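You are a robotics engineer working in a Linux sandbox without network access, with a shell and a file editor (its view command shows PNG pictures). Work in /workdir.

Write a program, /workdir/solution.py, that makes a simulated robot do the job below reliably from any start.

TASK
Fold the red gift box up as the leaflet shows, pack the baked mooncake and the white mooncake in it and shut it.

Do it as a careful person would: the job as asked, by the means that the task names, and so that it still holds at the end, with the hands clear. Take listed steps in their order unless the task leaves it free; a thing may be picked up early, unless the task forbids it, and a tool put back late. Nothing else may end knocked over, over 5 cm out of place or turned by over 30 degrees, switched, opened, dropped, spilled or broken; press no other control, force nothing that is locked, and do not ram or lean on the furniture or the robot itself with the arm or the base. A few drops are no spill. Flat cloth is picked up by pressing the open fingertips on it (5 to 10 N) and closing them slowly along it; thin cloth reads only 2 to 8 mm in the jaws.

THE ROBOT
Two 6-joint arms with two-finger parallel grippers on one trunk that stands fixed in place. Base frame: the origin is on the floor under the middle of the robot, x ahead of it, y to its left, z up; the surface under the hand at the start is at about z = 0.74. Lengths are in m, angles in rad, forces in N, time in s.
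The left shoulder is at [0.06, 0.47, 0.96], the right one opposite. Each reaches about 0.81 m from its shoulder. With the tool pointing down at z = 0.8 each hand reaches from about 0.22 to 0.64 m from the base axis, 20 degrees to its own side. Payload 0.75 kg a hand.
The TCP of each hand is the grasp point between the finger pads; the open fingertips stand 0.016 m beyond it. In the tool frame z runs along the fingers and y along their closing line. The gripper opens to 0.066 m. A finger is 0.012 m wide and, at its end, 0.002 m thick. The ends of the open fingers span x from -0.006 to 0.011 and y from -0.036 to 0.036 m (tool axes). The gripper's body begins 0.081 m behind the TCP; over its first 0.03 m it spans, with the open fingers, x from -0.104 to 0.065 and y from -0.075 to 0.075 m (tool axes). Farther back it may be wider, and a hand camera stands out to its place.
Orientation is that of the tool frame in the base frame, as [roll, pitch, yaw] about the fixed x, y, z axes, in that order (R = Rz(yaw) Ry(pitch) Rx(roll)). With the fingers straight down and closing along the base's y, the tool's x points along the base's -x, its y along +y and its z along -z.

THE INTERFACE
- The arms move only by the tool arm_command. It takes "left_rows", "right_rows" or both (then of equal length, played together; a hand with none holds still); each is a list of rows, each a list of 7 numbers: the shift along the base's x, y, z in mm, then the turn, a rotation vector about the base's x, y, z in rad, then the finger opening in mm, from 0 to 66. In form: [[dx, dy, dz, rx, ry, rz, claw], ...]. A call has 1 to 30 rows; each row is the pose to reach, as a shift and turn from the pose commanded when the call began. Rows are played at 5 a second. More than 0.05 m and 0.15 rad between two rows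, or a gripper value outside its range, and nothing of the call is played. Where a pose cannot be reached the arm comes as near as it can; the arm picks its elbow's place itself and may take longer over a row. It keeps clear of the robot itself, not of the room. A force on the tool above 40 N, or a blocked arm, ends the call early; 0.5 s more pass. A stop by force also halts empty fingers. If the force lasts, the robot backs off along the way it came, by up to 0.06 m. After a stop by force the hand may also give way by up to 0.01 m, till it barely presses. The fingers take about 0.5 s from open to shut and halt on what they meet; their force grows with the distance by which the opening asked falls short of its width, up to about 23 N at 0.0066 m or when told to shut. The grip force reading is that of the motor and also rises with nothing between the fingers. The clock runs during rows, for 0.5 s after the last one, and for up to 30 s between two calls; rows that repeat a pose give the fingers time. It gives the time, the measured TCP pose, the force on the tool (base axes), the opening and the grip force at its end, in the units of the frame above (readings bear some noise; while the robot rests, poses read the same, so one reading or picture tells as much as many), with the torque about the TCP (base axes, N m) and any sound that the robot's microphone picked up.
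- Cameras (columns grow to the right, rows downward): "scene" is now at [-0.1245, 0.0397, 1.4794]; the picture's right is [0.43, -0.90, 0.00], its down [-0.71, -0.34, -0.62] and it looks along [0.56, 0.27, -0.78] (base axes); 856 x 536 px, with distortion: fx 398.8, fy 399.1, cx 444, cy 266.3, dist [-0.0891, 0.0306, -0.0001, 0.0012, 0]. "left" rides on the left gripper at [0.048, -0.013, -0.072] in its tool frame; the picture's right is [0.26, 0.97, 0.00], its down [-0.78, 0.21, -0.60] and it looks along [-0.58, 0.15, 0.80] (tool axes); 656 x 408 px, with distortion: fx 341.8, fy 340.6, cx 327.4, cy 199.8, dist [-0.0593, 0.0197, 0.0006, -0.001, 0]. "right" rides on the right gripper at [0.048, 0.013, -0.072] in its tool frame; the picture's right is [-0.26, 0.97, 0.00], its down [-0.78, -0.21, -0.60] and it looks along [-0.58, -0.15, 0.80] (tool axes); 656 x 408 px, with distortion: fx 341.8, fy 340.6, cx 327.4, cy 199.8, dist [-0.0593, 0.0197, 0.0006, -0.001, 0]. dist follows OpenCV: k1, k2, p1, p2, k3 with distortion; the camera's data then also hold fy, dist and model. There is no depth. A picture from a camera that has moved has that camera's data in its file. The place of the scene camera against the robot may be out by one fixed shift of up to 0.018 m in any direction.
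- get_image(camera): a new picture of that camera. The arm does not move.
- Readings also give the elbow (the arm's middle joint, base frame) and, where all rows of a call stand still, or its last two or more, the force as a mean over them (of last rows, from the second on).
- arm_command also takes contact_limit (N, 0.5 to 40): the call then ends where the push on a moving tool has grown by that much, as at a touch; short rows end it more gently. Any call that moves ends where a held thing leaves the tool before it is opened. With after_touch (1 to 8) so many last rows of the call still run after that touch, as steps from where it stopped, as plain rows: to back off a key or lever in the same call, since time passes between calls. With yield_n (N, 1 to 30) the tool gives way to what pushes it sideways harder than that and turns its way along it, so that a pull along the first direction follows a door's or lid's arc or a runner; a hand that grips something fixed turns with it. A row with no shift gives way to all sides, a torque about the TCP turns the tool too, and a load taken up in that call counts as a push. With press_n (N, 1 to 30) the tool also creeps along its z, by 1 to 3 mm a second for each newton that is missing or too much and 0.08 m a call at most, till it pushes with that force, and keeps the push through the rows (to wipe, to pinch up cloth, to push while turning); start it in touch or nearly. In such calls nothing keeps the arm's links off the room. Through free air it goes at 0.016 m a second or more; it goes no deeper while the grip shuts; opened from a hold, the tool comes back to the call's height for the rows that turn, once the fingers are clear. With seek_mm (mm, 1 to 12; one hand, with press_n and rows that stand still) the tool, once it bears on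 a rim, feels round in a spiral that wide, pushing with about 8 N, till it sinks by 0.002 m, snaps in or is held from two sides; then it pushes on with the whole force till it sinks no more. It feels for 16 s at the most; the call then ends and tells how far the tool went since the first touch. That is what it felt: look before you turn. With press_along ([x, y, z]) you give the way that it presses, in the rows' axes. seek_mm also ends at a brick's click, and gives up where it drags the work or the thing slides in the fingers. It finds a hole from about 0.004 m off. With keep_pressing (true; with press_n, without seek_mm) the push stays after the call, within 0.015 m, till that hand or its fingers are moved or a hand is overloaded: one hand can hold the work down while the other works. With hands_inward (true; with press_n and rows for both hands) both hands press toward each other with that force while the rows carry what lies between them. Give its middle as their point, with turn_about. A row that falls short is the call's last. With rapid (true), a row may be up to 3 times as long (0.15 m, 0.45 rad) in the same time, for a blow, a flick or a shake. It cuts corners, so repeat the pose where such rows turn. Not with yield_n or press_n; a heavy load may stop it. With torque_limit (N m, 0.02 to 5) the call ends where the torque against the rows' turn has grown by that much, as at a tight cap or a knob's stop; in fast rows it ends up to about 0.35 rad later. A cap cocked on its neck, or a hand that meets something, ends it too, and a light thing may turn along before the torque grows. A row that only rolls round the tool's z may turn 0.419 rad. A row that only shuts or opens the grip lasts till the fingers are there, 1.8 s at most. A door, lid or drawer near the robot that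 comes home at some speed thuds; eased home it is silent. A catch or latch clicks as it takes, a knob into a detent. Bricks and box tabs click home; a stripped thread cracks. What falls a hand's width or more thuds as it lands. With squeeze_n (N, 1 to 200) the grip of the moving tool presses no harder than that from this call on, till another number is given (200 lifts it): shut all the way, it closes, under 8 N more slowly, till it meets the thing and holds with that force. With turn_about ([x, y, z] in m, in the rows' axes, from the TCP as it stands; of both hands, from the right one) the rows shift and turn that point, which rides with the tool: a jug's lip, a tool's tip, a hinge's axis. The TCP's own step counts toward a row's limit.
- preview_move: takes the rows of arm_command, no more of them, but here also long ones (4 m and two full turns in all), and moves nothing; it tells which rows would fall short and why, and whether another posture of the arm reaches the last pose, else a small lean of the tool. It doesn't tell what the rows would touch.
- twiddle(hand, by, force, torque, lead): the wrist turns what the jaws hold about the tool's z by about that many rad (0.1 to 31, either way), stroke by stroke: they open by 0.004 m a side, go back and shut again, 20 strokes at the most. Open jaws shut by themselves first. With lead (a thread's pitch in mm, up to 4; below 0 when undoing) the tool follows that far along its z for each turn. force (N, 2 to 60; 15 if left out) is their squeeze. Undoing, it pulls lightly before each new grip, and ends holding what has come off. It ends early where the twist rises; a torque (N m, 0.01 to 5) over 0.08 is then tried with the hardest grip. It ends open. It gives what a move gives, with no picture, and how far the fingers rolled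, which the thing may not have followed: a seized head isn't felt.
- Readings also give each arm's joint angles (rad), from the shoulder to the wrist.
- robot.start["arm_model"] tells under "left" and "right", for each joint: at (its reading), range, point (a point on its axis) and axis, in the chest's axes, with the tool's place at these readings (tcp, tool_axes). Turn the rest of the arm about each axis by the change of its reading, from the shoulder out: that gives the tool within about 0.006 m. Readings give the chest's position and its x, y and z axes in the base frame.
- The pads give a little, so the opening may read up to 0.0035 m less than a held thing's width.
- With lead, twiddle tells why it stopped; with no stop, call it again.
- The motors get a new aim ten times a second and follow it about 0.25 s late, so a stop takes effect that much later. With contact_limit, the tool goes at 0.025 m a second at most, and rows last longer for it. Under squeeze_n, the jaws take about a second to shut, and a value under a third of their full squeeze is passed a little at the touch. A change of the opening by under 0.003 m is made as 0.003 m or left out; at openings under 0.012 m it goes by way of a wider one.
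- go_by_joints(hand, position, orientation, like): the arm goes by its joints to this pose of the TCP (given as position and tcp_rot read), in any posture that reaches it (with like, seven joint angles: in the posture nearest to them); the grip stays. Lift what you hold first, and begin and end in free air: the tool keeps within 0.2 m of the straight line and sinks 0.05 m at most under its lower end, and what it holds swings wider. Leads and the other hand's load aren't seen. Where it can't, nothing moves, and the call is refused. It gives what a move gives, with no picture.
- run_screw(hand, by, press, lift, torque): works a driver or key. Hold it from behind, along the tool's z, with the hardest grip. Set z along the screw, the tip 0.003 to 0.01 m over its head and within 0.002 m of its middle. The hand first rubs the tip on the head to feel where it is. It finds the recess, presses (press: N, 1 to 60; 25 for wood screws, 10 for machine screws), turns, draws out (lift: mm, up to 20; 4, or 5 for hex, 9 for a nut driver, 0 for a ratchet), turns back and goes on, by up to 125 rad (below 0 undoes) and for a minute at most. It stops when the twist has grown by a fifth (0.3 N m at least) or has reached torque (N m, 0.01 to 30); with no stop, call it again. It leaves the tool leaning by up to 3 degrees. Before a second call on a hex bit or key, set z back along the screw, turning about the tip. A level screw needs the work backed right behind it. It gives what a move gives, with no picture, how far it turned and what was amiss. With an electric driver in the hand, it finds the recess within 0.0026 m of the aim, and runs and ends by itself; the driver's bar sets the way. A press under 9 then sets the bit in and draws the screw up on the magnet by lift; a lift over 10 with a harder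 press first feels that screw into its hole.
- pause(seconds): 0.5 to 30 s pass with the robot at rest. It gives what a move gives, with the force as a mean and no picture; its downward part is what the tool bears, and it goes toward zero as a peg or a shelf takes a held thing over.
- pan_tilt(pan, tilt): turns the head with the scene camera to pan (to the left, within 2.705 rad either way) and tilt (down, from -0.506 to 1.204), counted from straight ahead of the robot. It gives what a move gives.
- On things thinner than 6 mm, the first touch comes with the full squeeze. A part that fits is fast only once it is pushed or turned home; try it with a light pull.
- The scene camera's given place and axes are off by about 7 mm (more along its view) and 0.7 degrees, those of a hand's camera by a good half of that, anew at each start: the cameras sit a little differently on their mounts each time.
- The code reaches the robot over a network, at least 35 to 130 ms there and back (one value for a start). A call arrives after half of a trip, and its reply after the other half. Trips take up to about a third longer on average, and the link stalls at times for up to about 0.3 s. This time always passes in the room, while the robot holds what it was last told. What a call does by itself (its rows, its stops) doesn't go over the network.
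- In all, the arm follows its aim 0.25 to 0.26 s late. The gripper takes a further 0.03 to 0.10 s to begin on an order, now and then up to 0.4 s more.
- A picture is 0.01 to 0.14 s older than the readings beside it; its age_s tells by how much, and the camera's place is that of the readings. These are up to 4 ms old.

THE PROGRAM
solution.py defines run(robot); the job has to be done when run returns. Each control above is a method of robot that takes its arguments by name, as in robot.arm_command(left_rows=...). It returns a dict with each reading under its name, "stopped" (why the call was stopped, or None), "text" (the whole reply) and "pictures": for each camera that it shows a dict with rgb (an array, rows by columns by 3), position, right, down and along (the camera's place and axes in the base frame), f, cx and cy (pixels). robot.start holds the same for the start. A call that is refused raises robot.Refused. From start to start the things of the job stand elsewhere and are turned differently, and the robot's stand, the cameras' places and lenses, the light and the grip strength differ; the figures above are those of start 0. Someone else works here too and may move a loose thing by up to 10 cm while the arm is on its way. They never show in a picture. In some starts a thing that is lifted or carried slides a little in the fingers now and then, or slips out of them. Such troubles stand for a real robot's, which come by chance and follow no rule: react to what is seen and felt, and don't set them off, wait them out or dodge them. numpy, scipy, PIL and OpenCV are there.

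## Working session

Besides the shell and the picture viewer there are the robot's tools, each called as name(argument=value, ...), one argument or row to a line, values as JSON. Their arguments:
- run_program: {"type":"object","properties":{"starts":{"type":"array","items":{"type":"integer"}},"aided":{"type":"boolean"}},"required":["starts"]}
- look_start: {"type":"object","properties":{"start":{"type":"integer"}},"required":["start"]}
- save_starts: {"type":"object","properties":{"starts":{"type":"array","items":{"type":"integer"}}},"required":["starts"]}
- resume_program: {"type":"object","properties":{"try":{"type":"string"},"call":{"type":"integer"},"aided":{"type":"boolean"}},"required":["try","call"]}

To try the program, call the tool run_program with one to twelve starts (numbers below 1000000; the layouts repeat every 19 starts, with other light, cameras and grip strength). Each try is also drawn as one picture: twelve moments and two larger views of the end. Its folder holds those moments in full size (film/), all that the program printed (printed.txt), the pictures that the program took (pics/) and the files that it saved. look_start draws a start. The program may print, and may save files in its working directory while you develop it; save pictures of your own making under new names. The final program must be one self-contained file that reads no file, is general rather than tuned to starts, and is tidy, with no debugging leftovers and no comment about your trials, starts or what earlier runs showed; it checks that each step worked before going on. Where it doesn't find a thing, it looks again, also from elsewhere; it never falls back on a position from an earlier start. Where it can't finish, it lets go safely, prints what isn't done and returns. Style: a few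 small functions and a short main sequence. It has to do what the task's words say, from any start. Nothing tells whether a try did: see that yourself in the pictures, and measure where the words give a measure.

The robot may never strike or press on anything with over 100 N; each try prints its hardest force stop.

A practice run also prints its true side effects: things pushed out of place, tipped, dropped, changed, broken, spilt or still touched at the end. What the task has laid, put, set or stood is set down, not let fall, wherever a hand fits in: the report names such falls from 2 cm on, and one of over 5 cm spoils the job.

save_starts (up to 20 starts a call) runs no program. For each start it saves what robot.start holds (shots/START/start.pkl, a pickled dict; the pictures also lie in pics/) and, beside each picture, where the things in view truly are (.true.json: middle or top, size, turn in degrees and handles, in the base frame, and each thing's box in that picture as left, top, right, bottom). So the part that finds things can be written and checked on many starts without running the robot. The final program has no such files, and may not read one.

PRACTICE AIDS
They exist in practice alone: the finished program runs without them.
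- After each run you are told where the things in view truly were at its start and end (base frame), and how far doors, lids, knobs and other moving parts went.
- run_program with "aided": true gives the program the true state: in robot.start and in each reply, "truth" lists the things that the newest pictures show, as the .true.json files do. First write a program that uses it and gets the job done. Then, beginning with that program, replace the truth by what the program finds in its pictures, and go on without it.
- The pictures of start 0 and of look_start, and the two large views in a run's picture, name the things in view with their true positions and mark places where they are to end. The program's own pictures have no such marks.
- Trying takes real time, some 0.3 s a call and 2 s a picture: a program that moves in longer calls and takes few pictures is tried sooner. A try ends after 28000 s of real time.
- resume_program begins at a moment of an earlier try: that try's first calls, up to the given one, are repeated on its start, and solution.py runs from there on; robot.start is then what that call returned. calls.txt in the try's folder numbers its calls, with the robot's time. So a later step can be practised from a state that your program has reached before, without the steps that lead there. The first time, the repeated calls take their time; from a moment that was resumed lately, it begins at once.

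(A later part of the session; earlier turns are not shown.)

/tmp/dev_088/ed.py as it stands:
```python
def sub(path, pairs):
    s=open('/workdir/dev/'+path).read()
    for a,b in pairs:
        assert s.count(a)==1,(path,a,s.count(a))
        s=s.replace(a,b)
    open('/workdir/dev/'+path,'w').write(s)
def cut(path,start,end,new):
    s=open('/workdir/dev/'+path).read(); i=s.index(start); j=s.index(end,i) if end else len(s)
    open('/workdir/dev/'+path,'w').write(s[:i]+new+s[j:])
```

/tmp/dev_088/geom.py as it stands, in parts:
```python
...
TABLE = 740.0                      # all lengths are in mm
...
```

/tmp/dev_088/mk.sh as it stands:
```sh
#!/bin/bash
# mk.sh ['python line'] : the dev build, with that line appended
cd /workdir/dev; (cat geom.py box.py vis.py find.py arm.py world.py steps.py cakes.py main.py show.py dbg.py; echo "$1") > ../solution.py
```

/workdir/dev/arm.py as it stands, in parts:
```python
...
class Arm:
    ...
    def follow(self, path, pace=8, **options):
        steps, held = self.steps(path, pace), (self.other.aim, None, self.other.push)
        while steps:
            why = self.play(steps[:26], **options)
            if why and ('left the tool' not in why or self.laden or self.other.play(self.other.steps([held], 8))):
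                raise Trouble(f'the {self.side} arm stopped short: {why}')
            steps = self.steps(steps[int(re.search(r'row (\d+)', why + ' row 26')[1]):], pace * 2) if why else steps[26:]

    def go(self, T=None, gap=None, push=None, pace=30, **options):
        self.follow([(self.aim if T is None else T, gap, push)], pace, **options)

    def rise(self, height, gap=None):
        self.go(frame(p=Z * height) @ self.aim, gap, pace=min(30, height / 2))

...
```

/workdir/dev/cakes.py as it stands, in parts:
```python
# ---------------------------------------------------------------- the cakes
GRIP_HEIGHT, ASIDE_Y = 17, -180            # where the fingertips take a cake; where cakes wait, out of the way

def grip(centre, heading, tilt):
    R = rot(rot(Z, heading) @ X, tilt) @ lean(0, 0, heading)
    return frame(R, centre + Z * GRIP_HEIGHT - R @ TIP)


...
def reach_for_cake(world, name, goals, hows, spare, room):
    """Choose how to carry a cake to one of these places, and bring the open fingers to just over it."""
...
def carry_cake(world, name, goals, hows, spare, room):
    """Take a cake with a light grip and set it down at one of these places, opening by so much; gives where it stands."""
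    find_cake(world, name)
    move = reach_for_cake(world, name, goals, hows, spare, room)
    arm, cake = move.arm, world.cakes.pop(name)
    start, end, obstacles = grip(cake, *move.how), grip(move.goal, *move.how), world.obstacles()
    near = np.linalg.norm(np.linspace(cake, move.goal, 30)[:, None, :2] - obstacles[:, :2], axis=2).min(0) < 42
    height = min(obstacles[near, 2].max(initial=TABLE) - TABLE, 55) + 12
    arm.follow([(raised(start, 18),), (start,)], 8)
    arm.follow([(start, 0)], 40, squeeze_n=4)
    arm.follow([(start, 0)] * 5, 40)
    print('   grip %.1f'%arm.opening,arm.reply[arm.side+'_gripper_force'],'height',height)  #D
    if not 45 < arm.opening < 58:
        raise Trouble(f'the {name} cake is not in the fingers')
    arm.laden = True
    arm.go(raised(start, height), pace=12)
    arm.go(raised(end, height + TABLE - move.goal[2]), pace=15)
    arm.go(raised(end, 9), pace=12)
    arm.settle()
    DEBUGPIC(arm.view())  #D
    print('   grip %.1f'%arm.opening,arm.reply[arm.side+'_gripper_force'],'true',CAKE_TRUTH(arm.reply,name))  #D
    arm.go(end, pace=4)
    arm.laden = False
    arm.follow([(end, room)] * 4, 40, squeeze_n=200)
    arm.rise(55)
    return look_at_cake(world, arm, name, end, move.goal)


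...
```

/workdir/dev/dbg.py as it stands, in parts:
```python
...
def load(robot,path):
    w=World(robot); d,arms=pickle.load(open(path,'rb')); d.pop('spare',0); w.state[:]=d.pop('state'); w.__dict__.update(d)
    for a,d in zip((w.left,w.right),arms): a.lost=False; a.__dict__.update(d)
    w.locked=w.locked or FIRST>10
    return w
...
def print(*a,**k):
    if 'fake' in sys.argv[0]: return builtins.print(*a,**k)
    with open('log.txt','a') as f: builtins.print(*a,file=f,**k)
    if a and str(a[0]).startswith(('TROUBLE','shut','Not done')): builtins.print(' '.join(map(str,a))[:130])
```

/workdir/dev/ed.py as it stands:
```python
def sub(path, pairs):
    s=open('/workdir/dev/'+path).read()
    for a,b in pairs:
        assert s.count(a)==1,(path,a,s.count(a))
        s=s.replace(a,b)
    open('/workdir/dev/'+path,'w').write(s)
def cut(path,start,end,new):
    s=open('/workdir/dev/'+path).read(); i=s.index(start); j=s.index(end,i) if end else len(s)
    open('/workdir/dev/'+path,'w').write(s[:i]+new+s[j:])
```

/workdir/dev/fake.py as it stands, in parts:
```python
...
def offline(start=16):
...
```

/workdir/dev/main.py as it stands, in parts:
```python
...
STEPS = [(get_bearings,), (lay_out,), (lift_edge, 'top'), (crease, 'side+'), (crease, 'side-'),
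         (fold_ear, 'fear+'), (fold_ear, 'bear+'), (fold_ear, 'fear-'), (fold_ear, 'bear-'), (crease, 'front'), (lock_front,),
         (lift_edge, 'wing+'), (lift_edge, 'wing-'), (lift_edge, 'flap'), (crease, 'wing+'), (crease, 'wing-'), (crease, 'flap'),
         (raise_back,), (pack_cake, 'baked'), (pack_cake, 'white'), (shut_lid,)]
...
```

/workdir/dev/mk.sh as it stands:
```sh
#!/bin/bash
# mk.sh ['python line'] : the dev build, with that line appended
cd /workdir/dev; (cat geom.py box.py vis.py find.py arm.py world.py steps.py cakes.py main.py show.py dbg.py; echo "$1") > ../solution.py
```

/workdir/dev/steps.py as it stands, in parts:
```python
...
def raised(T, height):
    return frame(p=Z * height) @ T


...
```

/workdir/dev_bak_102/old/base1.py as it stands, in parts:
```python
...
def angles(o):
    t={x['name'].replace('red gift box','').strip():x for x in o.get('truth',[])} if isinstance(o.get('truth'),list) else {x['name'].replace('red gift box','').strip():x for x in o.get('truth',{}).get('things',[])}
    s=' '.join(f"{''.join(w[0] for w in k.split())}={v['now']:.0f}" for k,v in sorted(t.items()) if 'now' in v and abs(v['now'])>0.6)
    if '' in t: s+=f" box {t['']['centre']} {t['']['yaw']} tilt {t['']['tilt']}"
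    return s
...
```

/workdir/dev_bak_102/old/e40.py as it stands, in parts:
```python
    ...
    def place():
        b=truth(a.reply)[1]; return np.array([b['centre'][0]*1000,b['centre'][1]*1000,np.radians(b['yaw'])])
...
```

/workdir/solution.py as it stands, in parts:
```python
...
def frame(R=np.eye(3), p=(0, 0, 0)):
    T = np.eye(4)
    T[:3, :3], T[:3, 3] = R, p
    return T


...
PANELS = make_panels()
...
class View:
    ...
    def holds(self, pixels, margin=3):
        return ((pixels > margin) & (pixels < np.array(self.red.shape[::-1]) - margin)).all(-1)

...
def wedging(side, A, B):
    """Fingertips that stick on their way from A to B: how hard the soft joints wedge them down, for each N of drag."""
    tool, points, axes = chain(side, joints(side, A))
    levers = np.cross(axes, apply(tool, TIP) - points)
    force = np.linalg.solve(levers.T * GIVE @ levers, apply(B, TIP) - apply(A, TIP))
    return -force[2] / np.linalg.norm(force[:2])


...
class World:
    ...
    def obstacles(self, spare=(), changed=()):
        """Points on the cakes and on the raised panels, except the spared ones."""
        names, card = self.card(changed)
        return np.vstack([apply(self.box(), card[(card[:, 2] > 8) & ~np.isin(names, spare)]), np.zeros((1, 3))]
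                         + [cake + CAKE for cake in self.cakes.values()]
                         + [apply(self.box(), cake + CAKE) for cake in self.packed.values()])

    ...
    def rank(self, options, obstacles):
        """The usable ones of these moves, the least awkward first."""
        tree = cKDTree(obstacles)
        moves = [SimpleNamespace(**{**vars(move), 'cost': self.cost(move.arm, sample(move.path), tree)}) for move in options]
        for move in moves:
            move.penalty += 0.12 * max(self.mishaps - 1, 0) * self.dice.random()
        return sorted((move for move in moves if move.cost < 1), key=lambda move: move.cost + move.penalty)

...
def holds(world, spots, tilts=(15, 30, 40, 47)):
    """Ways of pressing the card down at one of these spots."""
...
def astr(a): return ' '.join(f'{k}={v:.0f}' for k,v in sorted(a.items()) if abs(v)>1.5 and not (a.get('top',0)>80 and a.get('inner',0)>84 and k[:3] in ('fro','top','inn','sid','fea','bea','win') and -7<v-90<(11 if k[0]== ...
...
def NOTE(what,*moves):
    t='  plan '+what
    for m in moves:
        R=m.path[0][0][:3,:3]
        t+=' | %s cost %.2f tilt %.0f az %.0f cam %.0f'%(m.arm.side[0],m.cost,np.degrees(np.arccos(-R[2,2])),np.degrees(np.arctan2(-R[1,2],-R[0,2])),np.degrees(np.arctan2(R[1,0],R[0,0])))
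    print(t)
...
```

```bash
cd /workdir/runs; for f in $(ls -d 09[0-9]_start* 10[0-9]_start*); do [ -f $f/log.txt ] && awk -v n=$f '/^   grip .*height/{ if(g!="") printf "%s ", g; g=$2"/"$3; if ($5>40) g=g"H"} /^   grip .*true/{g=g">"$2"/"$3} /left the tool/&&/STOP/{g=g"!SLIP(r"$6")"} END{print g, " <-", n}' $f/log.txt; done | grep -v '^ *<-' | cut -c1-200 | tail -60
```

```text
51.2/3.2>51.2/3.2 52.1/3.1>52.1/2.7!SLIP(r6) 51.9/3.1H>51.9/3.1 51.4/3.4H>51.4/3.1  <- 095_start11
51.6/3.3>51.6/3.7 51.6/2.4>51.6/3.3 51.4/4.3>51.4/4.2 50.2/4.6H>50.4/5.0 51.8/2.6H>51.8/2.1  <- 095_start13
51.2/5.1>51.2/5.2 51.8/2.7>51.8/3.0 51.8/2.9H>51.8/2.8 51.5/3.4H>51.5/3.5  <- 095_start14
51.9/2.3>51.9/3.0 51.6/2.6>51.6/2.7 51.6/2.5H>51.6/2.8 51.0/3.8H>51.0/4.3  <- 095_start15
51.7/2.7>51.7/3.0!SLIP(r6) 51.2/4.4H>51.0/4.4 52.0/3.2H>52.0/2.8  <- 095_start17
51.5/2.5>51.5/3.8 52.3/2.9>52.3/2.8 51.1/3.7H>51.1/3.5 51.9/2.6H>51.9/3.0  <- 095_start18
52.0/2.5>52.0/2.2 50.8/5.1>50.8/4.5!SLIP(r4) 50.4/4.1H>50.4/4.5 50.4/4.5H>50.4/4.5  <- 095_start19
52.3/2.3>51.5/2.9 51.5/3.9>51.5/4.4 51.1/3.1H>50.7/2.5 52.3/2.2H!SLIP(r6) 51.1/4.6H>51.1/4.4  <- 095_start3
52.1/3.6>52.1/2.7 50.5/4.8H>50.5/4.9 51.7/3.4H>51.7/3.5  <- 095_start35
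51.0/2.9>51.0/2.8 51.6/3.8>51.6/3.1 51.3/3.0H>51.3/2.9 51.6/3.3H>51.6/2.8  <- 095_start6
52.2/2.6>52.2/2.5 50.4/4.4>50.4/4.4 50.8/4.4H>50.8/5.0 51.2/3.2H>51.2/3.3  <- 095_start7
52.3/2.8>52.3/3.6 52.0/2.9>51.7/2.5 51.2/4.9H>51.2/5.1 51.2/4.9H>51.2/4.6  <- 101_start20
51.4/3.8>51.4/3.8 50.6/4.3>50.6/4.0 52.0/3.2H>52.0/2.9 50.8/4.4H>50.8/4.1  <- 101_start21
51.4/3.1>51.4/3.1 51.1/4.9>51.1/4.7!SLIP(r5) 50.7/5.7H>50.7/5.0 51.1/2.8H>51.1/3.1  <- 101_start23
52.1/2.7>52.1/2.9 51.7/3.4>51.7/3.9 50.9/4.7H>50.9/5.0 52.1/3.3H>52.1/2.7  <- 101_start24
51.9/2.6>51.9/2.8 51.5/3.8>51.5/3.8 50.3/5.0H>50.3/4.9 52.1/2.7H>52.1/3.1  <- 101_start27
51.5/3.4>51.5/3.2 51.5/5.2>51.5/4.8 51.5/3.2H>51.7/3.2 51.7/2.9H>51.7/2.4  <- 101_start28
51.8/2.9>51.8/3.0 51.8/2.8>51.8/2.4 51.1/4.0H>51.1/4.1 50.8/4.8H>50.8/4.4  <- 101_start29
51.1/4.1>50.9/3.6 52.1/2.4>52.2/3.2 51.9/3.4H>51.9/3.7 51.5/4.1H>51.5/3.6  <- 101_start30
51.3/2.8>51.3/3.6 51.6/3.8H>51.6/3.1 51.3/3.4H>51.3/2.6 51.6/3.3H>51.6/3.2  <- 101_start31
52.5/2.7>52.5/2.6 52.0/2.6>52.0/3.2 52.0/2.8H>52.0/3.0 52.5/2.5H>52.5/2.3  <- 101_start34
51.7/3.7!SLIP(r9) 52.1/2.9>52.1/2.6 51.7/3.8H>51.7/4.0 51.7/2.4H>51.5/2.5  <- 101_start36
52.1/3.3>52.1/3.0 52.1/2.3>52.1/3.0 51.0/3.6H>51.0/3.6 51.6/3.6H>51.6/3.4  <- 101_start38
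52.0/4.0>51.8/3.2 51.7/3.6>51.7/3.1 51.0/5.1H>51.0/5.1 52.0/2.6H>52.0/2.6  <- 102_start40
51.1/3.9>51.1/4.4 51.4/3.1>51.4/3.0 50.0/4.6H>50.0/4.4 50.8/2.9H>50.8/3.2  <- 102_start41
52.1/2.2>52.1/2.2 51.8/2.6>51.8/2.4 51.3/3.2H>51.3/2.9 52.1/3.1H>52.1/3.0  <- 102_start43
52.8/2.1>52.0/3.5 51.8/3.6>51.8/3.2 52.0/3.7H>52.0/2.8 51.2/3.6H>51.2/3.5  <- 102_start45
51.7/2.9>51.7/2.9 51.7/3.3>51.7/3.2 52.1/2.9H>52.1/3.1 52.2/3.1H>52.2/3.0  <- 102_start53
52.2/2.9>52.2/3.3 50.8/4.9H>50.8/4.9 51.6/3.8H>51.6/4.4  <- 102_start54
52.0/2.8>52.0/3.1 51.6/3.1>51.6/3.2  <- 102_start57
51.6/3.0>51.6/3.2 51.6/3.1>51.2/2.7  <- 102_start58
51.9/3.0>51.9/2.0 51.3/2.7>51.3/3.7 51.3/2.8H>51.3/2.5 50.8/4.0H>50.8/3.4  <- 103_start62
51.9/3.0>51.9/3.0 51.9/3.7>51.9/3.1 52.5/2.6H>52.5/2.7 51.9/3.2H>51.9/3.1  <- 103_start63
51.9/3.6>51.9/3.9 51.6/2.9>51.6/3.6 51.9/2.8H!SLIP(r1) 50.5/5.6H>50.5/5.2 50.8/5.7H>50.5/4.7  <- 103_start65
50.4/3.9>50.4/4.6 49.9/6.3>49.9/6.0 51.2/4.7H>51.2/4.9 50.5/4.5H>50.5/4.6  <- 103_start66
52.2/2.9>52.2/2.5 50.3/3.5>50.3/3.1 50.8/4.8H>50.8/4.5 52.0/2.4H!SLIP(r9)  <- 103_start70
51.8/2.4>51.8/3.2 51.8/5.4>51.8/5.2 51.8/2.7H>51.8/3.0 51.8/3.0H>51.8/3.6  <- 103_start75
52.5/3.2>52.2/3.0 52.2/3.3>52.2/2.9 50.7/4.2H>50.7/4.8 51.8/2.5H>51.8/2.9  <- 103_start76
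52.0/2.4>52.0/3.1 51.2/3.4>51.2/4.0 50.4/4.5H>50.4/4.3 50.5/4.2H>50.5/3.9  <- 103_start77
```

```bash
cd /workdir/runs/103_start70; cat > /tmp/t3.py <<'E'
import pickle,numpy as np,cv2
ims=[pickle.load(open(f'pic{i:03d}.pkl','rb'))[0]['rgb'] for i in (138,139,140,144,145,146)]
ims=[np.uint8(i) for i in ims]
cv2.imwrite('/tmp/a.png',np.vstack([np.hstack(ims[:3]),np.hstack(ims[3:])])[...,::-1])
E
python3 /tmp/t3.py
```

```text
(no output)
```

View /tmp/a.png

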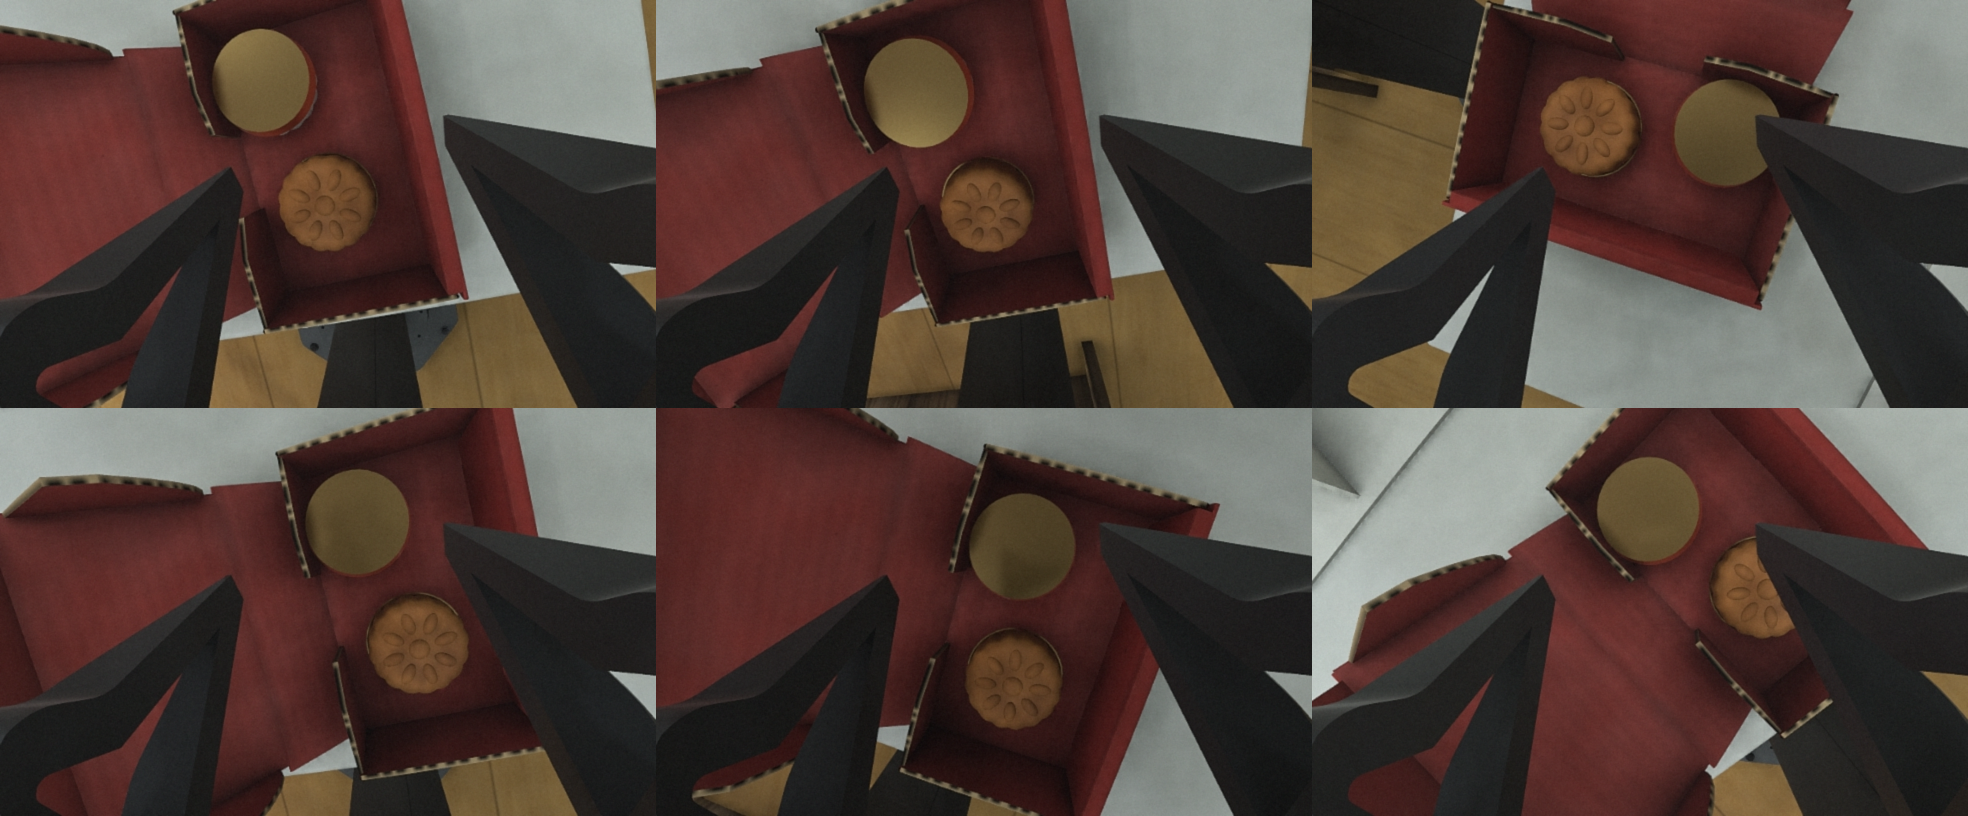

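```bash
cd /workdir/dev; cat callno.sh; ./callno.sh /workdir/runs/103_start70 19; ./callno.sh /workdir/runs/103_start65 18; grep -n "left the tool" /workdir/runs/103_start70/calls.txt /workdir/runs/103_start65/calls.txt | cut -c1-250; n=$(./callno.sh /workdir/runs/103_start70 19); sed -n "$((n)),$((n+24))p" /workdir/runs/103_start70/calls.txt | cut -c1-140
```

```text
#!/bin/bash
# callno.sh RUNDIR STEP : the call at which that step begins
d=/workdir/runs/$1; t=$(grep -E "^== $2 " $d/log.txt | sed 's/.* t=\([0-9]*\).*/\1/'); awk -v t=$t '$4=="pause" && ($2-t)^2<1.2 {print}' $d/calls.txtgrep: /workdir/runs//workdir/runs/103_start70/log.txt: No such file or directory
awk: fatal: cannot open file `/workdir/runs//workdir/runs/103_start70/calls.txt' for reading: No such file or directory
grep: /workdir/runs//workdir/runs/103_start65/log.txt: No such file or directory
awk: fatal: cannot open file `/workdir/runs//workdir/runs/103_start65/calls.txt' for reading: No such file or directory
grep: /workdir/runs//workdir/runs/103_start70/log.txt: No such file or directory
awk: fatal: cannot open file `/workdir/runs//workdir/runs/103_start70/calls.txt' for reading: No such file or directory
sed: -e expression #1, char 5: invalid usage of line address 0
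```

```bash
cd /workdir/dev; ./callno.sh 103_start70 19; ./callno.sh 103_start65 18; n=$(./callno.sh 103_start70 19 | awk '{print $1}' | tr -d ':.'); grep -A24 "^ *$n[ :.]" /workdir/runs/103_start70/calls.txt | cut -c1-160; echo;  n=$(./callno.sh 103_start65 18 | awk '{print $1}' | tr -d ':.'); grep -A22 "^ *$n[ :.]" /workdir/runs/103_start65/calls.txt | cut -c1-160 | tail -9
```

```text
680 1405.5 s pause
689 1406.7 s pause
680 1405.5 s pause
681 1406.2 s get_image
682 1410.0 s arm_command
683 1410.2 s get_image
684 1411.1 s arm_command
685 1412.1 s arm_command
686 1412.9 s arm_command
687 1413.7 s arm_command
688 1414.6 s arm_command
689 1414.7 s get_image
690 1416.2 s arm_command
691 1417.8 s arm_command
692 1419.4 s arm_command
693 1421.2 s arm_command
694 1424.8 s arm_command
695 1425.7 s arm_command
696 1426.5 s arm_command
697 1427.4 s arm_command
698 1429.3 s arm_command
699 1430.1 s go_by_joints
700 1434.0 s arm_command
701 1434.9 s go_by_joints
702 1435.7 s go_by_joints
703 1435.8 s get_image
704 1438.3 s pan_tilt

703 1425.1 s arm_command
704 1426.8 s arm_command
705 1428.4 s arm_command
706 1430.3 s arm_command
707 1431.8 s arm_command
708 1432.7 s arm_command
709 1433.5 s arm_command
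710 1434.5 s arm_command
711 1436.4 s arm_command
```

```bash
cd /workdir/dev; python3 - <<'E'
from ed import sub
sub('cakes.py',[
("""    arm.follow([(start, 0)], 40, squeeze_n=4)
    arm.follow([(start, 0)] * 5, 40)
    print('   grip %.1f'%arm.opening,arm.reply[arm.side+'_gripper_force'],'height',height)  #D
""","""    for squeeze in (4, 4.7, 5.4):
        arm.follow([(start, 0)], 40, squeeze_n=squeeze)
        arm.follow([(start, 0)] * 5, 40)
        print('   grip %.1f'%arm.opening,arm.reply[arm.side+'_gripper_force'],'height',height)  #D
        if arm.reply[arm.side + '_gripper_force'] > 3.6:
            break
""")])
E
./mk.sh "FIRST,LAST,STATE=19,19,'/workdir/runs/103_start70/w19.pkl'"
```

```text
(no output)
```

resume_program(
  try="103_start70",
  call=680,
  aided=true,
)

```text
start 70: the program ran to its end; ended at 1449 s after 35 calls; force stops 0; side effects: none; picture: runs/104_start70/film.png
truly, at the start (base frame, m): red gift box middle [0.569, 0.347, 0.741], turned 71.0 degrees; baked mooncake middle [0.463, 0.074, 0.755], turned -168.0 degrees; red gift box inside top [0.567, 0.348, 0.743], turned 71.0 degrees; white mooncake middle [0.389, -0.032, 0.755], turned 44.0 degrees; red gift box lid middle [0.428, 0.396, 0.741], turned to -0.0 degrees (shut 90.0, open 0.0); red gift box lid flap middle [0.364, 0.419, 0.741], turned to -0.0 degrees (shut 90.0, open 0.0); red gift box right lid wing middle [0.457, 0.486, 0.741], turned to 0.0 degrees (shut 90.0, open 0.0); red gift box back wall middle [0.496, 0.373, 0.741], turned to -0.0 degrees (shut 90.0, open 0.0); red gift box left lid wing middle [0.395, 0.308, 0.741], turned to 0.0 degrees (shut 90.0, open 0.0); red gift box right back ear middle [0.531, 0.474, 0.741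], turned to 0.0 degrees (shut 90.0, open 0.0); red gift box left back ear middle [0.461, 0.271, 0.741], turned to 0.0 degrees (shut 90.0, open 0.0); red gift box right side middle [0.604, 0.449, 0.741], turned to -0.0 degrees (shut 90.0, open 0.0); red gift box left side middle [0.534, 0.246, 0.741], turned to -0.0 degrees (shut 90.0, open 0.0); red gift box front wall middle [0.642, 0.322, 0.741], turned to -0.0 degrees (shut 90.0, open 0.0); red gift box right front ear middle [0.677, 0.423, 0.741], turned to -0.0 degrees (shut 90.0, open 0.0); red gift box left front ear middle [0.607, 0.221, 0.741], turned to -0.0 degrees (shut 90.0, open 0.0)
truly, at the end (base frame, m): red gift box middle [0.411, -0.064, 0.741], turned 1.0 degrees; baked mooncake middle [0.383, -0.059, 0.758], turned -168.0 degrees; red gift box inside top [0.411, -0.062, 0.743], turned 1.0 degrees; white mooncake middle [0.439, -0.061, 0.758], turned 48.0 degrees; red gift box wall top middle [0.412, -0.112, 0.793], turned to 82.4 degrees (shut 90.0, open 0.0); red gift box front wall middle [0.412, -0.116, 0.767], turned to 89.5 degrees (shut 90.0, open 0.0); red gift box inner wall middle [0.412, -0.109, 0.768], turned to 96.7 degrees (shut 90.0, open 0.0); red gift box left side middle [0.329, -0.066, 0.767], turned to 90.5 degrees (shut 90.0, open 0.0); red gift box left back ear middle [0.357, -0.016, 0.767], turned to 89.3 degrees (shut 90.0, open 0.0); red gift box lid flap middle [0.407, 0.093, 0.86], turned to 49.2 degrees (shut 90.0, open 0.0); red gift box right side middle [0.492, -0.062, 0.767], turned to 90.3 degrees (shut 90.0, open 0.0); red gift box left lid wing middle [0.332, 0.048, 0.822], turned to 93.0 degrees (shut 90.0, open 0.0); red gift box right back ear middle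 [0.462, -0.015, 0.767], turned to 91.7 degrees (shut 90.0, open 0.0); red gift box back wall middle [0.409, 0.007, 0.759], turned to 42.1 degrees (shut 90.0, open 0.0); red gift box lid middle [0.408, 0.06, 0.808], turned to 1.0 degrees (shut 90.0, open 0.0); red gift box right lid wing middle [0.484, 0.051, 0.822], turned to 94.5 degrees (shut 90.0, open 0.0)
truly, parts that move: red gift box lid turns from 90 (shut) to 0 (open) degrees: -0 at the start, -1.2 to 9.1 on the way, 1 at the end; red gift box lid flap turns from 90 (shut) to 0 (open) degrees: -0 at the start, -0 to 89.3 on the way, 49.2 at the end; red gift box right lid wing turns from 90 (shut) to 0 (open) degrees: 0 at the start, 0 to 172 on the way, 94.5 at the end; red gift box back wall turns from 90 (shut) to 0 (open) degrees: -0 at the start, -0.1 to 84.7 on the way, 42.1 at the end; red gift box left lid wing turns from 90 (shut) to 0 (open) degrees: 0 at the start, 0 to 167.7 on the way, 93 at the end; red gift box right back ear turns from 90 (shut) to 0 (open) degrees: 0 at the start, -76.1 to 166.7 on the way, 91.7 at the end; red gift box left back ear turns from 90 (shut) to 0 (open) degrees: 0 at the start, -73.1 to 160.6 on the way, 89.3 at the end; red gift box right side turns from 90 (shut) to 0 (open) degrees: -0 at the start, -0 to 160.3 on the way, 90.3 at the end
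```

```bash
cd /workdir/runs; cut -c1-200 104_start70/log.txt
```

```text
== 19 pack_cake white t=1407 cpu 2 wall 988
look 1 r n 199 share 0.72 mis 0.01 step [ 1.1 -1.  -0.9] [0.1 0.1 0. ] back=40 flap=46
   packed [  43.4 -113.2    0. ] back=42 top=82 box [411. -64. 741.] 1 t0
  plan cake (np.float64(-139.89914846759459), 0) | r cost 0.80 tilt 0 az -180 cam -50
cake False 0.92 0.36
   cake white [2] [ 446.5 -178.7  740. ] seen [ 447.6 -185.6  740. ] true [ 455. -182.  755.]
cake False 0.91 0.00
   close [3] [-0.7 -0.5  0. ]
   grip 51.9 3.6 height 64.95475686895031
   grip 51.9 3.0 height 64.95475686895031
   grip 51.9 3.4 height 64.95475686895031
   grip 50.8 4.1 true [441. -60. 770.]
cake False 0.92 0.29
   cake white [5] [434.5 -63.1 742.9] seen [433.4 -62.4 742.9] true [439. -61. 758.]
   packed [30.5  3.2  2.9] back=42 top=82 box [411. -64. 741.] 1 t0
== 20 shut_lid t=1445 cpu 4 wall 1017
```

```bash
cd /workdir/dev; sed -i 's/for squeeze in (4, 4.7, 5.4):/for squeeze in SQUEEZES:/; s/^GRIP_HEIGHT, ASIDE_Y = 17, -180 /SQUEEZES = 4, 4.7, 5.4\nGRIP_HEIGHT, ASIDE_Y = 17, -180 /' cakes.py; ./mk.sh "SQUEEZES=4,;FIRST,LAST,STATE=19,19,'/workdir/runs/103_start70/w19.pkl'"
```

```text
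(no output)
```

resume_program(
  try="103_start70",
  call=680,
  aided=true,
)

```text
start 70: the program ran to its end; ended at 1439 s after 27 calls; force stops 0; side effects: none; picture: runs/105_start70/film.png
truly, at the start (base frame, m): red gift box middle [0.569, 0.347, 0.741], turned 71.0 degrees; baked mooncake middle [0.463, 0.074, 0.755], turned -168.0 degrees; red gift box inside top [0.567, 0.348, 0.743], turned 71.0 degrees; white mooncake middle [0.389, -0.032, 0.755], turned 44.0 degrees; red gift box lid middle [0.428, 0.396, 0.741], turned to -0.0 degrees (shut 90.0, open 0.0); red gift box lid flap middle [0.364, 0.419, 0.741], turned to -0.0 degrees (shut 90.0, open 0.0); red gift box right lid wing middle [0.457, 0.486, 0.741], turned to 0.0 degrees (shut 90.0, open 0.0); red gift box back wall middle [0.496, 0.373, 0.741], turned to -0.0 degrees (shut 90.0, open 0.0); red gift box left lid wing middle [0.395, 0.308, 0.741], turned to 0.0 degrees (shut 90.0, open 0.0); red gift box right back ear middle [0.531, 0.474, 0.741], turned to 0.0 degrees (shut 90.0, open 0.0); red gift box left back ear middle [0.461, 0.271, 0.741], turned to 0.0 degrees (shut 90.0, open 0.0); red gift box right side middle [0.604, 0.449, 0.741], turned to -0.0 degrees (shut 90.0, open 0.0); red gift box left side middle [0.534, 0.246, 0.741], turned to -0.0 degrees (shut 90.0, open 0.0); red gift box front wall middle [0.642, 0.322, 0.741], turned to -0.0 degrees (shut 90.0, open 0.0); red gift box right front ear middle [0.677, 0.423, 0.741], turned to -0.0 degrees (shut 90.0, open 0.0); red gift box left front ear middle [0.607, 0.221, 0.741], turned to -0.0 degrees (shut 90.0, open 0.0)
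truly, at the end (base frame, m): red gift box middle [0.411, -0.064, 0.741], turned 1.0 degrees; baked mooncake middle [0.383, -0.059, 0.758], turned -168.0 degrees; red gift box inside top [0.411, -0.062, 0.743], turned 1.0 degrees; white mooncake middle [0.44, -0.06, 0.758], turned 44.0 degrees; red gift box wall top middle [0.412, -0.112, 0.793], turned to 82.4 degrees (shut 90.0, open 0.0); red gift box front wall middle [0.412, -0.116, 0.767], turned to 89.5 degrees (shut 90.0, open 0.0); red gift box inner wall middle [0.412, -0.109, 0.768], turned to 96.7 degrees (shut 90.0, open 0.0); red gift box left side middle [0.329, -0.066, 0.767], turned to 90.5 degrees (shut 90.0, open 0.0); red gift box left back ear middle [0.357, -0.016, 0.767], turned to 89.3 degrees (shut 90.0, open 0.0); red gift box lid flap middle [0.407, 0.093, 0.86], turned to 49.2 degrees (shut 90.0, open 0.0); red gift box right side middle [0.492, -0.062, 0.767], turned to 90.3 degrees (shut 90.0, open 0.0); red gift box left lid wing middle [0.332, 0.048, 0.822], turned to 93.0 degrees (shut 90.0, open 0.0); red gift box right back ear middle [0.462, -0.015, 0.767], turned to 91.7 degrees (shut 90.0, open 0.0); red gift box back wall middle [0.409, 0.007, 0.759], turned to 42.1 degrees (shut 90.0, open 0.0); red gift box lid middle [0.408, 0.06, 0.808], turned to 1.0 degrees (shut 90.0, open 0.0); red gift box right lid wing middle [0.484, 0.051, 0.822], turned to 94.5 degrees (shut 90.0, open 0.0)
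truly, parts that move: red gift box lid turns from 90 (shut) to 0 (open) degrees: -0 at the start, -0 to 1 on the way, 1 at the end; red gift box lid flap turns from 90 (shut) to 0 (open) degrees: -0 at the start, -0 to 49.2 on the way, 49.2 at the end; red gift box right lid wing turns from 90 (shut) to 0 (open) degrees: 0 at the start, 0 to 94.5 on the way, 94.5 at the end; red gift box back wall turns from 90 (shut) to 0 (open) degrees: -0 at the start, -0 to 42.1 on the way, 42.1 at the end; red gift box left lid wing turns from 90 (shut) to 0 (open) degrees: 0 at the start, 0 to 93 on the way, 93 at the end; red gift box right back ear turns from 90 (shut) to 0 (open) degrees: 0 at the start, 0 to 91.7 on the way, 91.7 at the end; red gift box left back ear turns from 90 (shut) to 0 (open) degrees: 0 at the start, 0 to 89.3 on the way, 89.3 at the end; red gift box right side turns from 90 (shut) to 0 (open) degrees: -0 at the start, -0 to 90.3 on the way, 90.3 at the end
```

```bash
cd /workdir/runs; cut -c1-200 105_start70/log.txt | head -20
```

```text
== 19 pack_cake white t=1407 cpu 1 wall 2
look 1 r n 194 share 0.71 mis 0.01 step [ 1.1 -1.  -0.9] [0.1 0.1 0. ] back=40 flap=46
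   packed [  43.4 -113.2    0. ] back=42 top=82 box [411. -64. 741.] 1 t0
  plan cake (np.float64(-139.89311532805618), 0) | r cost 0.80 tilt 0 az -180 cam -50
cake False 0.93 0.37
   cake white [2] [ 446.5 -178.7  740. ] seen [ 447.8 -186.4  740. ] true [ 455. -182.  755.]
cake False 0.89 0.00
   close [3] [-1.1  0.2  0. ]
   grip 52.0 2.7 height 64.95475686895031
   grip 52.0 2.5 true [441. -60. 769.]
cake False 0.94 0.32
   cake white [5] [434.5 -63.1 742.9] seen [433.6 -62.9 742.9] true [440. -60. 758.]
   packed [30.7  2.7  2.9] back=42 flap=49 top=82 box [411. -64. 741.] 1 t0
== 20 shut_lid t=1436 cpu 3 wall 24
```

```bash
cd /workdir/dev; ./mk.sh; cat > /tmp/t4.py <<'E'
import sys; sys.path.insert(0,'/workdir/dev'); sys.argv=['fake']
import fake,solution as S,numpy as np
from solution import *
f=fake.offline(8); S.FIRST=14
w=S.load(f,'/workdir/runs/103_start65/w14.pkl'); print(w.place,astr(w.angles))
goal=np.array([405,-70,0.]); world=w
spots = [(0, 30), (0, 0), (0, -30)] + [(0, 149)] * int(world.angles['back'] < 4)
shift = np.r_[goal[:2] - world.place[:2], 0]
moves = [move for move in world.rank(holds(world, spots, (0, 15, 30, 42)), world.obstacles()) if move.point[0] + min(shift[0], 0) > world.edge + 25]
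for move in moves:
    move.path = [(frame(p=share * shift) @ move.path[0][0], 0) for share in np.linspace(0, 1, 4)]
    move.penalty = 2 * move.penalty + move.cost / 2
for m in world.rank(moves, world.obstacles(list(PANELS)))[:12]:
    NOTE('%s pen %.2f wedge %s'%(m.point[:2].round(),m.penalty,[round(wedging(m.arm.side,A[0],B[0]),2) for A,B in zip(m.path,m.path[1:])]),m)
E
python3 /tmp/t4.py; cd /workdir/runs; grep -h "   drag" 103_start*/log.txt 102_start*/log.txt | awk '{print}' | sed 's/  */ /g' | awk -F'F ' '{split($2,a,"]"); gsub(/\[/,"",a[1]); n=split(a[1],f," "); m=sqrt(f[1]^2+f[2]^2+f[3]^2); print int(m), $0}' | sort -rn | head -12 | cut -c1-170
```

```text
[406.2 157.    0. ] flap=15 wing+=16 wing-=13
  plan [405. 306.] pen 0.37 wedge [np.float64(0.5), np.float64(0.64), np.float64(0.65)] | l cost 0.42 tilt 0 az -180 cam 25
  plan [406. 187.] pen 0.35 wedge [np.float64(0.62), np.float64(0.61), np.float64(0.57)] | l cost 0.54 tilt 42 az 91 cam -89
  plan [406. 187.] pen 0.36 wedge [np.float64(0.66), np.float64(0.64), np.float64(0.6)] | l cost 0.55 tilt 30 az 91 cam -89
  plan [405. 306.] pen 0.52 wedge [np.float64(0.52), np.float64(0.68), np.float64(0.66)] | l cost 0.43 tilt 30 az -155 cam 25
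  plan [405. 306.] pen 0.37 wedge [np.float64(0.5), np.float64(0.64), np.float64(0.66)] | l cost 0.66 tilt 0 az -180 cam -75
  plan [405. 306.] pen 0.56 wedge [np.float64(0.52), np.float64(0.7), np.float64(0.69)] | l cost 0.50 tilt 15 az -155 cam 25
  plan [406. 187.] pen 0.33 wedge [np.float64(0.69), np.float64(0.68), np.float64(0.62)] | l cost 0.73 tilt 15 az 91 cam -89
  plan [405. 306.] pen 0.56 wedge [np.float64(0.6), np.float64(0.69), np.float64(0.71)] | l cost 0.51 tilt 15 az 105 cam -75
  plan [405. 306.] pen 0.60 wedge [np.float64(0.4), np.float64(0.6), np.float64(0.61)] | l cost 0.54 tilt 42 az -155 cam 25
  plan [405. 306.] pen 0.53 wedge [np.float64(0.63), np.float64(0.69), np.float64(0.68)] | l cost 0.66 tilt 42 az 105 cam -75
  plan [406. 187.] pen 0.43 wedge [np.float64(0.8), np.float64(0.73), np.float64(0.63)] | l cost 0.78 tilt 15 az 166 cam -14
  plan [405. 306.] pen 0.52 wedge [np.float64(0.67), np.float64(0.71), np.float64(0.68)] | l cost 0.72 tilt 30 az 105 cam -75
24  drag [ 38. -43.] to [315. 190.] miss [ 1. -2.] yaw -33 -32 l touch -1.0 lag [ 2.1 -3.7] dz 0.2 F [-8. 10. 21.] reach 370
21  drag [20. 1.] to [405. 50.] miss [-1. -5.] yaw 1 1 l touch -1.2 lag [7.7 4.3] dz 0.1 F [-10. 5. 18.] reach 433
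20  drag [ 26. -17.] to [297. 260.] miss [ 4. -3.] yaw 10 10 l touch -1.8 lag [ 4.8 -1.8] dz -0.0 F [-9. 5. 18.] reach 338
19  drag [17. -0.] to [390. 50.] miss [-1. -2.] yaw 2 1 l touch -1.1 lag [5.7 4.3] dz -0.1 F [-10. 4. 16.] reach 420
19  drag [ 38. -64.] to [333. 120.] miss [3. 2.] yaw -13 -12 l touch -0.9 lag [-0.9 -3.9] dz 0.1 F [-6. 9. 16.] reach 442
19  drag [ 37. -36.] to [328. 106.] miss [ 6. -1.] yaw -12 -12 l touch -1.2 lag [ 4.5 -1.8] dz -0.1 F [-8. 7. 16.] reach 431
19  drag [ 18. -16.] to [387. 190.] miss [4. 1.] yaw -14 -13 l touch -1.2 lag [ 4.7 -0.8] dz -0.1 F [-7. 6. 17.] reach 415
18  drag [16. 0.] to [369. 148.] miss [-0. -4.] yaw 3 2 l touch -1.4 lag [7. 4.] dz -0.0 F [-9. 4. 16.] reach 422
18  drag [14. 0.] to [357. 147.] miss [-0. -3.] yaw 9 8 l touch -0.6 lag [5.6 2.9] dz 0.1 F [-9. 4. 16.] reach 412
18  drag [ 5. -126.] to [342. 50.] miss [ 4. 12.] yaw -1 -1 l touch -1.0 lag [-6.7 -8.3] dz -0.1 F [-3. 10. 15.] reach 480
18  drag [ 3. -103.] to [405. 50.] miss [3. 0.] yaw -4 -5 l touch -1.0 lag [-8.1 -9.9] dz -0.0 F [-3. 9. 16.] reach 516
18  drag [ 20. -119.] to [306. 190.] miss [-4. 14.] yaw -62 -67 l touch -1.2 lag [ -5.1 -11.1] dz 0.3 F [-5. 8. 16.] reach 430
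```

```bash
cd /workdir/runs; awk '/^== 4 /,/^== 5 /' 103_start76/log.txt | cut -c1-220; n=$(../dev/callno.sh 103_start65 14 | awk '{print $1}'); grep -A10 "^ *$n " 103_start65/calls.txt
```

```text
== 4 crease side- t=598 cpu 114 wall 695
   drag [ 16. 111.] to [343. 160.] miss [ -0. -13.] yaw 7 9 l touch -0.7 lag [2.2 4.4] dz 0.4 F [ 2. -6.  5.] reach 394
   drag [14.  0.] to [357. 147.] miss [-0. -3.] yaw 9 8 l touch -0.6 lag [5.6 2.9] dz 0.1 F [-9.  4. 16.] reach 412
  plan  | l cost 0.78 tilt 24 az -86 cam 99
     0 l tip [-134.1  -18.2    1.9] err [-2.4 -0.4 -0.6] gap 64 F [-4.4  5.2 21.9] | bear+=-41 fear+=-41 side+=92 top=10 box [361. 143. 741.] 8 t0
     38 l tip [-122.4  -19.    33.1] err [-1.1 -1.  -0.6] gap 60 F [-4.4  4.7 22.2] | bear+=-41 fear+=-41 side+=92 side-=39 top=10 box [361. 143. 741.] 8 t0
   prise side- 63.6 59.9 bear+=-41 fear+=-41 side+=92 side-=39 top=10 box [361. 143. 741.] 8 t0
   prised bear+=-42 fear+=-42 side+=90 side-=14 top=9 | bear+=-41 side+=92 side-=15 top=10 box [361. 144. 742.] 8 t0
   drag [-15. -96.] to [340.  50.] miss [ 4. -0.] yaw 8 7 l touch -0.5 lag [-8.6 -7. ] dz -0.0 F [-1.  9. 13.] reach 476
   drag [28. 56.] to [372. 106.] miss [ -4. -10.] yaw 7 8 l touch -0.6 lag [6.7 5.8] dz 0.4 F [ 2. -6.  5.] reach 451
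  plan  | r cost 0.92 tilt 41 az -94 cam -74 | l cost 0.16 tilt 40 az 82 cam -98
   before bear+=-42 fear+=-42 side+=91 side-=15 top=9 | bear+=-41 fear+=-41 side+=91 side-=15 top=10 box [375.  95. 741.] 8 t0
   STOP right out of reach [array([368.8, 144.6, 751.6]), array([261.1, 112.6, 767.3])]
TROUBLE crease ('side-',) the right arm stopped short: out of reach | bear+=-41 fear+=-41 side+=91 side-=15 top=10 box [375.  95. 741.] 8 t0
   arrive left [-0.5  3.4 -6.7] [-0.6 -0.2 -0.3] True
   arrive right [-2.3  4.7  6.6] [-0.7 -0.  -2.1] True
search ['1.20 365 90 7', '0.73 360 75 -25']
cake True 0.98 0.37
cake False 0.92 0.44
survey [  1.2 365.   90.    0.1] {'baked': array([ 423.4, -192.6,  740. ]), 'white': array([ 320.9, -187. ,  740. ])}
   drag [-38. -33.] to [331.  64.] miss [4. 1.] yaw 7 7 l touch -0.7 lag [-9.5 -6. ] dz 0.2 F [ 1.  7. 11.] reach 459
   drag [28. 56.] to [362. 121.] miss [-3. -7.] yaw 7 7 l touch -0.7 lag [6.2 4.9] dz 0.3 F [ 1. -6.  5.] reach 435
   drag [14.  0.] to [374. 114.] miss [ 1. -4.] yaw 7 7 l touch -0.7 lag [7.2 2.6] dz -0.0 F [-8.  5. 14.] reach 448
  plan  | r cost 0.66 tilt 31 az -100 cam -77 | l cost 0.19 tilt 40 az 83 cam -97
   before bear+=-43 fear+=-42 side+=91 side-=14 top=9 | bear+=-41 fear+=-41 side+=91 side-=15 top=10 box [381. 108. 741.] 7 t0
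 end r tip [-47.8  18.3  23. ] err [-1.7  0.3  5.6] gap 26 F [-10.  -15.3  19.4] | bear+=-41 bear-=-27 fear+=-41 fear-=-27 side+=91 side-=147 top=10 box [385. 111. 741.] 6 t0
 end r tip [-43.9  18.4  17. ] err [ 1.8  0.4 -0.4] gap 25 F [-4.3 -3.9 14. ] | bear+=-41 bear-=-72 fear+=-41 fear-=-72 side+=91 side-=159 top=10 box [385. 111. 741.] 6 t0
[  6.5   0.7 -20. ]
side- seen bear+=-43 bear-=-38 fear+=-42 fear-=-40 side+=91 side-=92 top=9 | bear+=-41 bear-=-40 fear+=-41 fear-=-40 side+=91 side-=92 top=10 box [382. 113. 742.] 6 t0
== 5 fold_ear fear+ t=879 cpu 256 wall 1078
561 1124.1 s pause
562 1127.2 s arm_command
563 1127.3 s get_image
564 1130.0 s arm_command
565 1131.0 s arm_command
566 1134.2 s arm_command
567 1135.0 s arm_command
568 1135.9 s arm_command
569 1140.5 s arm_command
570 1141.4 s go_by_joints
571 1142.2 s go_by_joints
```

```bash
cd /workdir/dev; python3 - <<'E'
from ed import sub,cut
sub('cakes.py',[("SQUEEZES = 4, 4.7, 5.4\n","")])
cut('cakes.py',"    for squeeze in SQUEEZES:","    if not 45 <","""    arm.follow([(start, 0)], 40, squeeze_n=4)
    arm.follow([(start, 0)] * 3, 40)
    arm.follow([(start, 0)] * 3, 40, squeeze_n=5.8)
    print('   grip %.1f'%arm.opening,arm.reply[arm.side+'_gripper_force'],'height',height)  #D
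""")
sub('cakes.py',[("""    arm.go(raised(start, height), pace=12)
    arm.go(raised(end, height + TABLE - move.goal[2]), pace=15)
    arm.go(raised(end, 9), pace=12)
""","""    arm.follow([(raised(start, height),), (raised(end, height + TABLE - move.goal[2]),), (raised(end, 9),)], 15)
""")])
E
cat > /tmp/x.py <<'E'
FIRST,LAST,STATE=19,19,'/workdir/runs/103_start70/w19.pkl'
def trial(world):
    name='white'; hows=[(h,0) for h in (-140,140,40,-40)]
    move=reach_for_cake(world,name,[(world.cakes[name],0)],hows,(),62); arm=move.arm; start=grip(world.cakes[name],*move.how)
    arm.follow([(raised(start, 18),), (start,)], 8)
    for sq in (5.8,5.8,5.8,5.8,5.8,5.8,6.5,6.5,6.5,6.5):
        t=''
        def st(): return ' %.1f/%.1f'%(arm.opening,arm.reply[arm.side+'_gripper_force'])
        arm.follow([(start, 0)], 40, squeeze_n=4); t+=st()
        arm.follow([(start, 0)] * 3, 40); t+=st()
        arm.follow([(start, 0)] * 3, 40, squeeze_n=sq); t+=st()
        arm.follow([(raised(start,10),)], 4); t+=st()
        arm.follow([(start,)], 4); t+=st()
        print('sq',sq,t)
        arm.follow([(start, 66)] * 4, 40, squeeze_n=200)
    arm.rise(55)
STEPS[19]=(trial,)
E
./mk.sh "$(cat /tmp/x.py)"
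```

```text
(no output)
```

resume_program(
  try="103_start70",
  call=680,
)

```text
start 70: the program ran to its end; ended at 1509 s after 76 calls; force stops 0; side effects: none; picture: runs/106_start70/film.png
truly, at the start (base frame, m): red gift box middle [0.569, 0.347, 0.741], turned 71.0 degrees; baked mooncake middle [0.463, 0.074, 0.755], turned -168.0 degrees; red gift box inside top [0.567, 0.348, 0.743], turned 71.0 degrees; white mooncake middle [0.389, -0.032, 0.755], turned 44.0 degrees; red gift box lid middle [0.428, 0.396, 0.741], turned to -0.0 degrees (shut 90.0, open 0.0); red gift box lid flap middle [0.364, 0.419, 0.741], turned to -0.0 degrees (shut 90.0, open 0.0); red gift box right lid wing middle [0.457, 0.486, 0.741], turned to 0.0 degrees (shut 90.0, open 0.0); red gift box back wall middle [0.496, 0.373, 0.741], turned to -0.0 degrees (shut 90.0, open 0.0); red gift box left lid wing middle [0.395, 0.308, 0.741], turned to 0.0 degrees (shut 90.0, open 0.0); red gift box right back ear middle [0.531, 0.474, 0.741], turned to 0.0 degrees (shut 90.0, open 0.0); red gift box left back ear middle [0.461, 0.271, 0.741], turned to 0.0 degrees (shut 90.0, open 0.0); red gift box right side middle [0.604, 0.449, 0.741], turned to -0.0 degrees (shut 90.0, open 0.0); red gift box left side middle [0.534, 0.246, 0.741], turned to -0.0 degrees (shut 90.0, open 0.0); red gift box front wall middle [0.642, 0.322, 0.741], turned to -0.0 degrees (shut 90.0, open 0.0); red gift box right front ear middle [0.677, 0.423, 0.741], turned to -0.0 degrees (shut 90.0, open 0.0); red gift box left front ear middle [0.607, 0.221, 0.741], turned to -0.0 degrees (shut 90.0, open 0.0)
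truly, at the end (base frame, m): red gift box middle [0.411, -0.064, 0.741], turned 1.0 degrees; baked mooncake middle [0.383, -0.059, 0.758], turned -168.0 degrees; red gift box inside top [0.411, -0.062, 0.743], turned 1.0 degrees; white mooncake middle [0.454, -0.181, 0.755], turned 47.0 degrees; red gift box wall top middle [0.412, -0.112, 0.793], turned to 82.4 degrees (shut 90.0, open 0.0); red gift box front wall middle [0.412, -0.116, 0.767], turned to 89.5 degrees (shut 90.0, open 0.0); red gift box inner wall middle [0.412, -0.109, 0.768], turned to 96.7 degrees (shut 90.0, open 0.0); red gift box left side middle [0.329, -0.066, 0.767], turned to 90.5 degrees (shut 90.0, open 0.0); red gift box left back ear middle [0.357, -0.016, 0.767], turned to 89.3 degrees (shut 90.0, open 0.0); red gift box lid flap middle [0.407, 0.093, 0.86], turned to 49.2 degrees (shut 90.0, open 0.0); red gift box right side middle [0.492, -0.062, 0.767], turned to 90.3 degrees (shut 90.0, open 0.0); red gift box left lid wing middle [0.332, 0.048, 0.822], turned to 93.0 degrees (shut 90.0, open 0.0); red gift box back wall middle [0.409, 0.007, 0.759], turned to 42.1 degrees (shut 90.0, open 0.0); red gift box right back ear middle [0.462, -0.015, 0.767], turned to 91.7 degrees (shut 90.0, open 0.0); red gift box lid middle [0.408, 0.06, 0.808], turned to 1.0 degrees (shut 90.0, open 0.0); red gift box right lid wing middle [0.484, 0.051, 0.822], turned to 94.5 degrees (shut 90.0, open 0.0)
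truly, parts that move: red gift box lid turns from 90 (shut) to 0 (open) degrees: -0 at the start, -0 to 1 on the way, 1 at the end; red gift box lid flap turns from 90 (shut) to 0 (open) degrees: -0 at the start, -0 to 49.2 on the way, 49.2 at the end; red gift box right lid wing turns from 90 (shut) to 0 (open) degrees: 0 at the start, 0 to 94.5 on the way, 94.5 at the end; red gift box back wall turns from 90 (shut) to 0 (open) degrees: -0 at the start, -0 to 42.1 on the way, 42.1 at the end; red gift box left lid wing turns from 90 (shut) to 0 (open) degrees: 0 at the start, 0 to 93 on the way, 93 at the end; red gift box right back ear turns from 90 (shut) to 0 (open) degrees: 0 at the start, 0 to 91.7 on the way, 91.7 at the end; red gift box left back ear turns from 90 (shut) to 0 (open) degrees: 0 at the start, 0 to 89.3 on the way, 89.3 at the end; red gift box right side turns from 90 (shut) to 0 (open) degrees: -0 at the start, -0 to 90.3 on the way, 90.3 at the end
```

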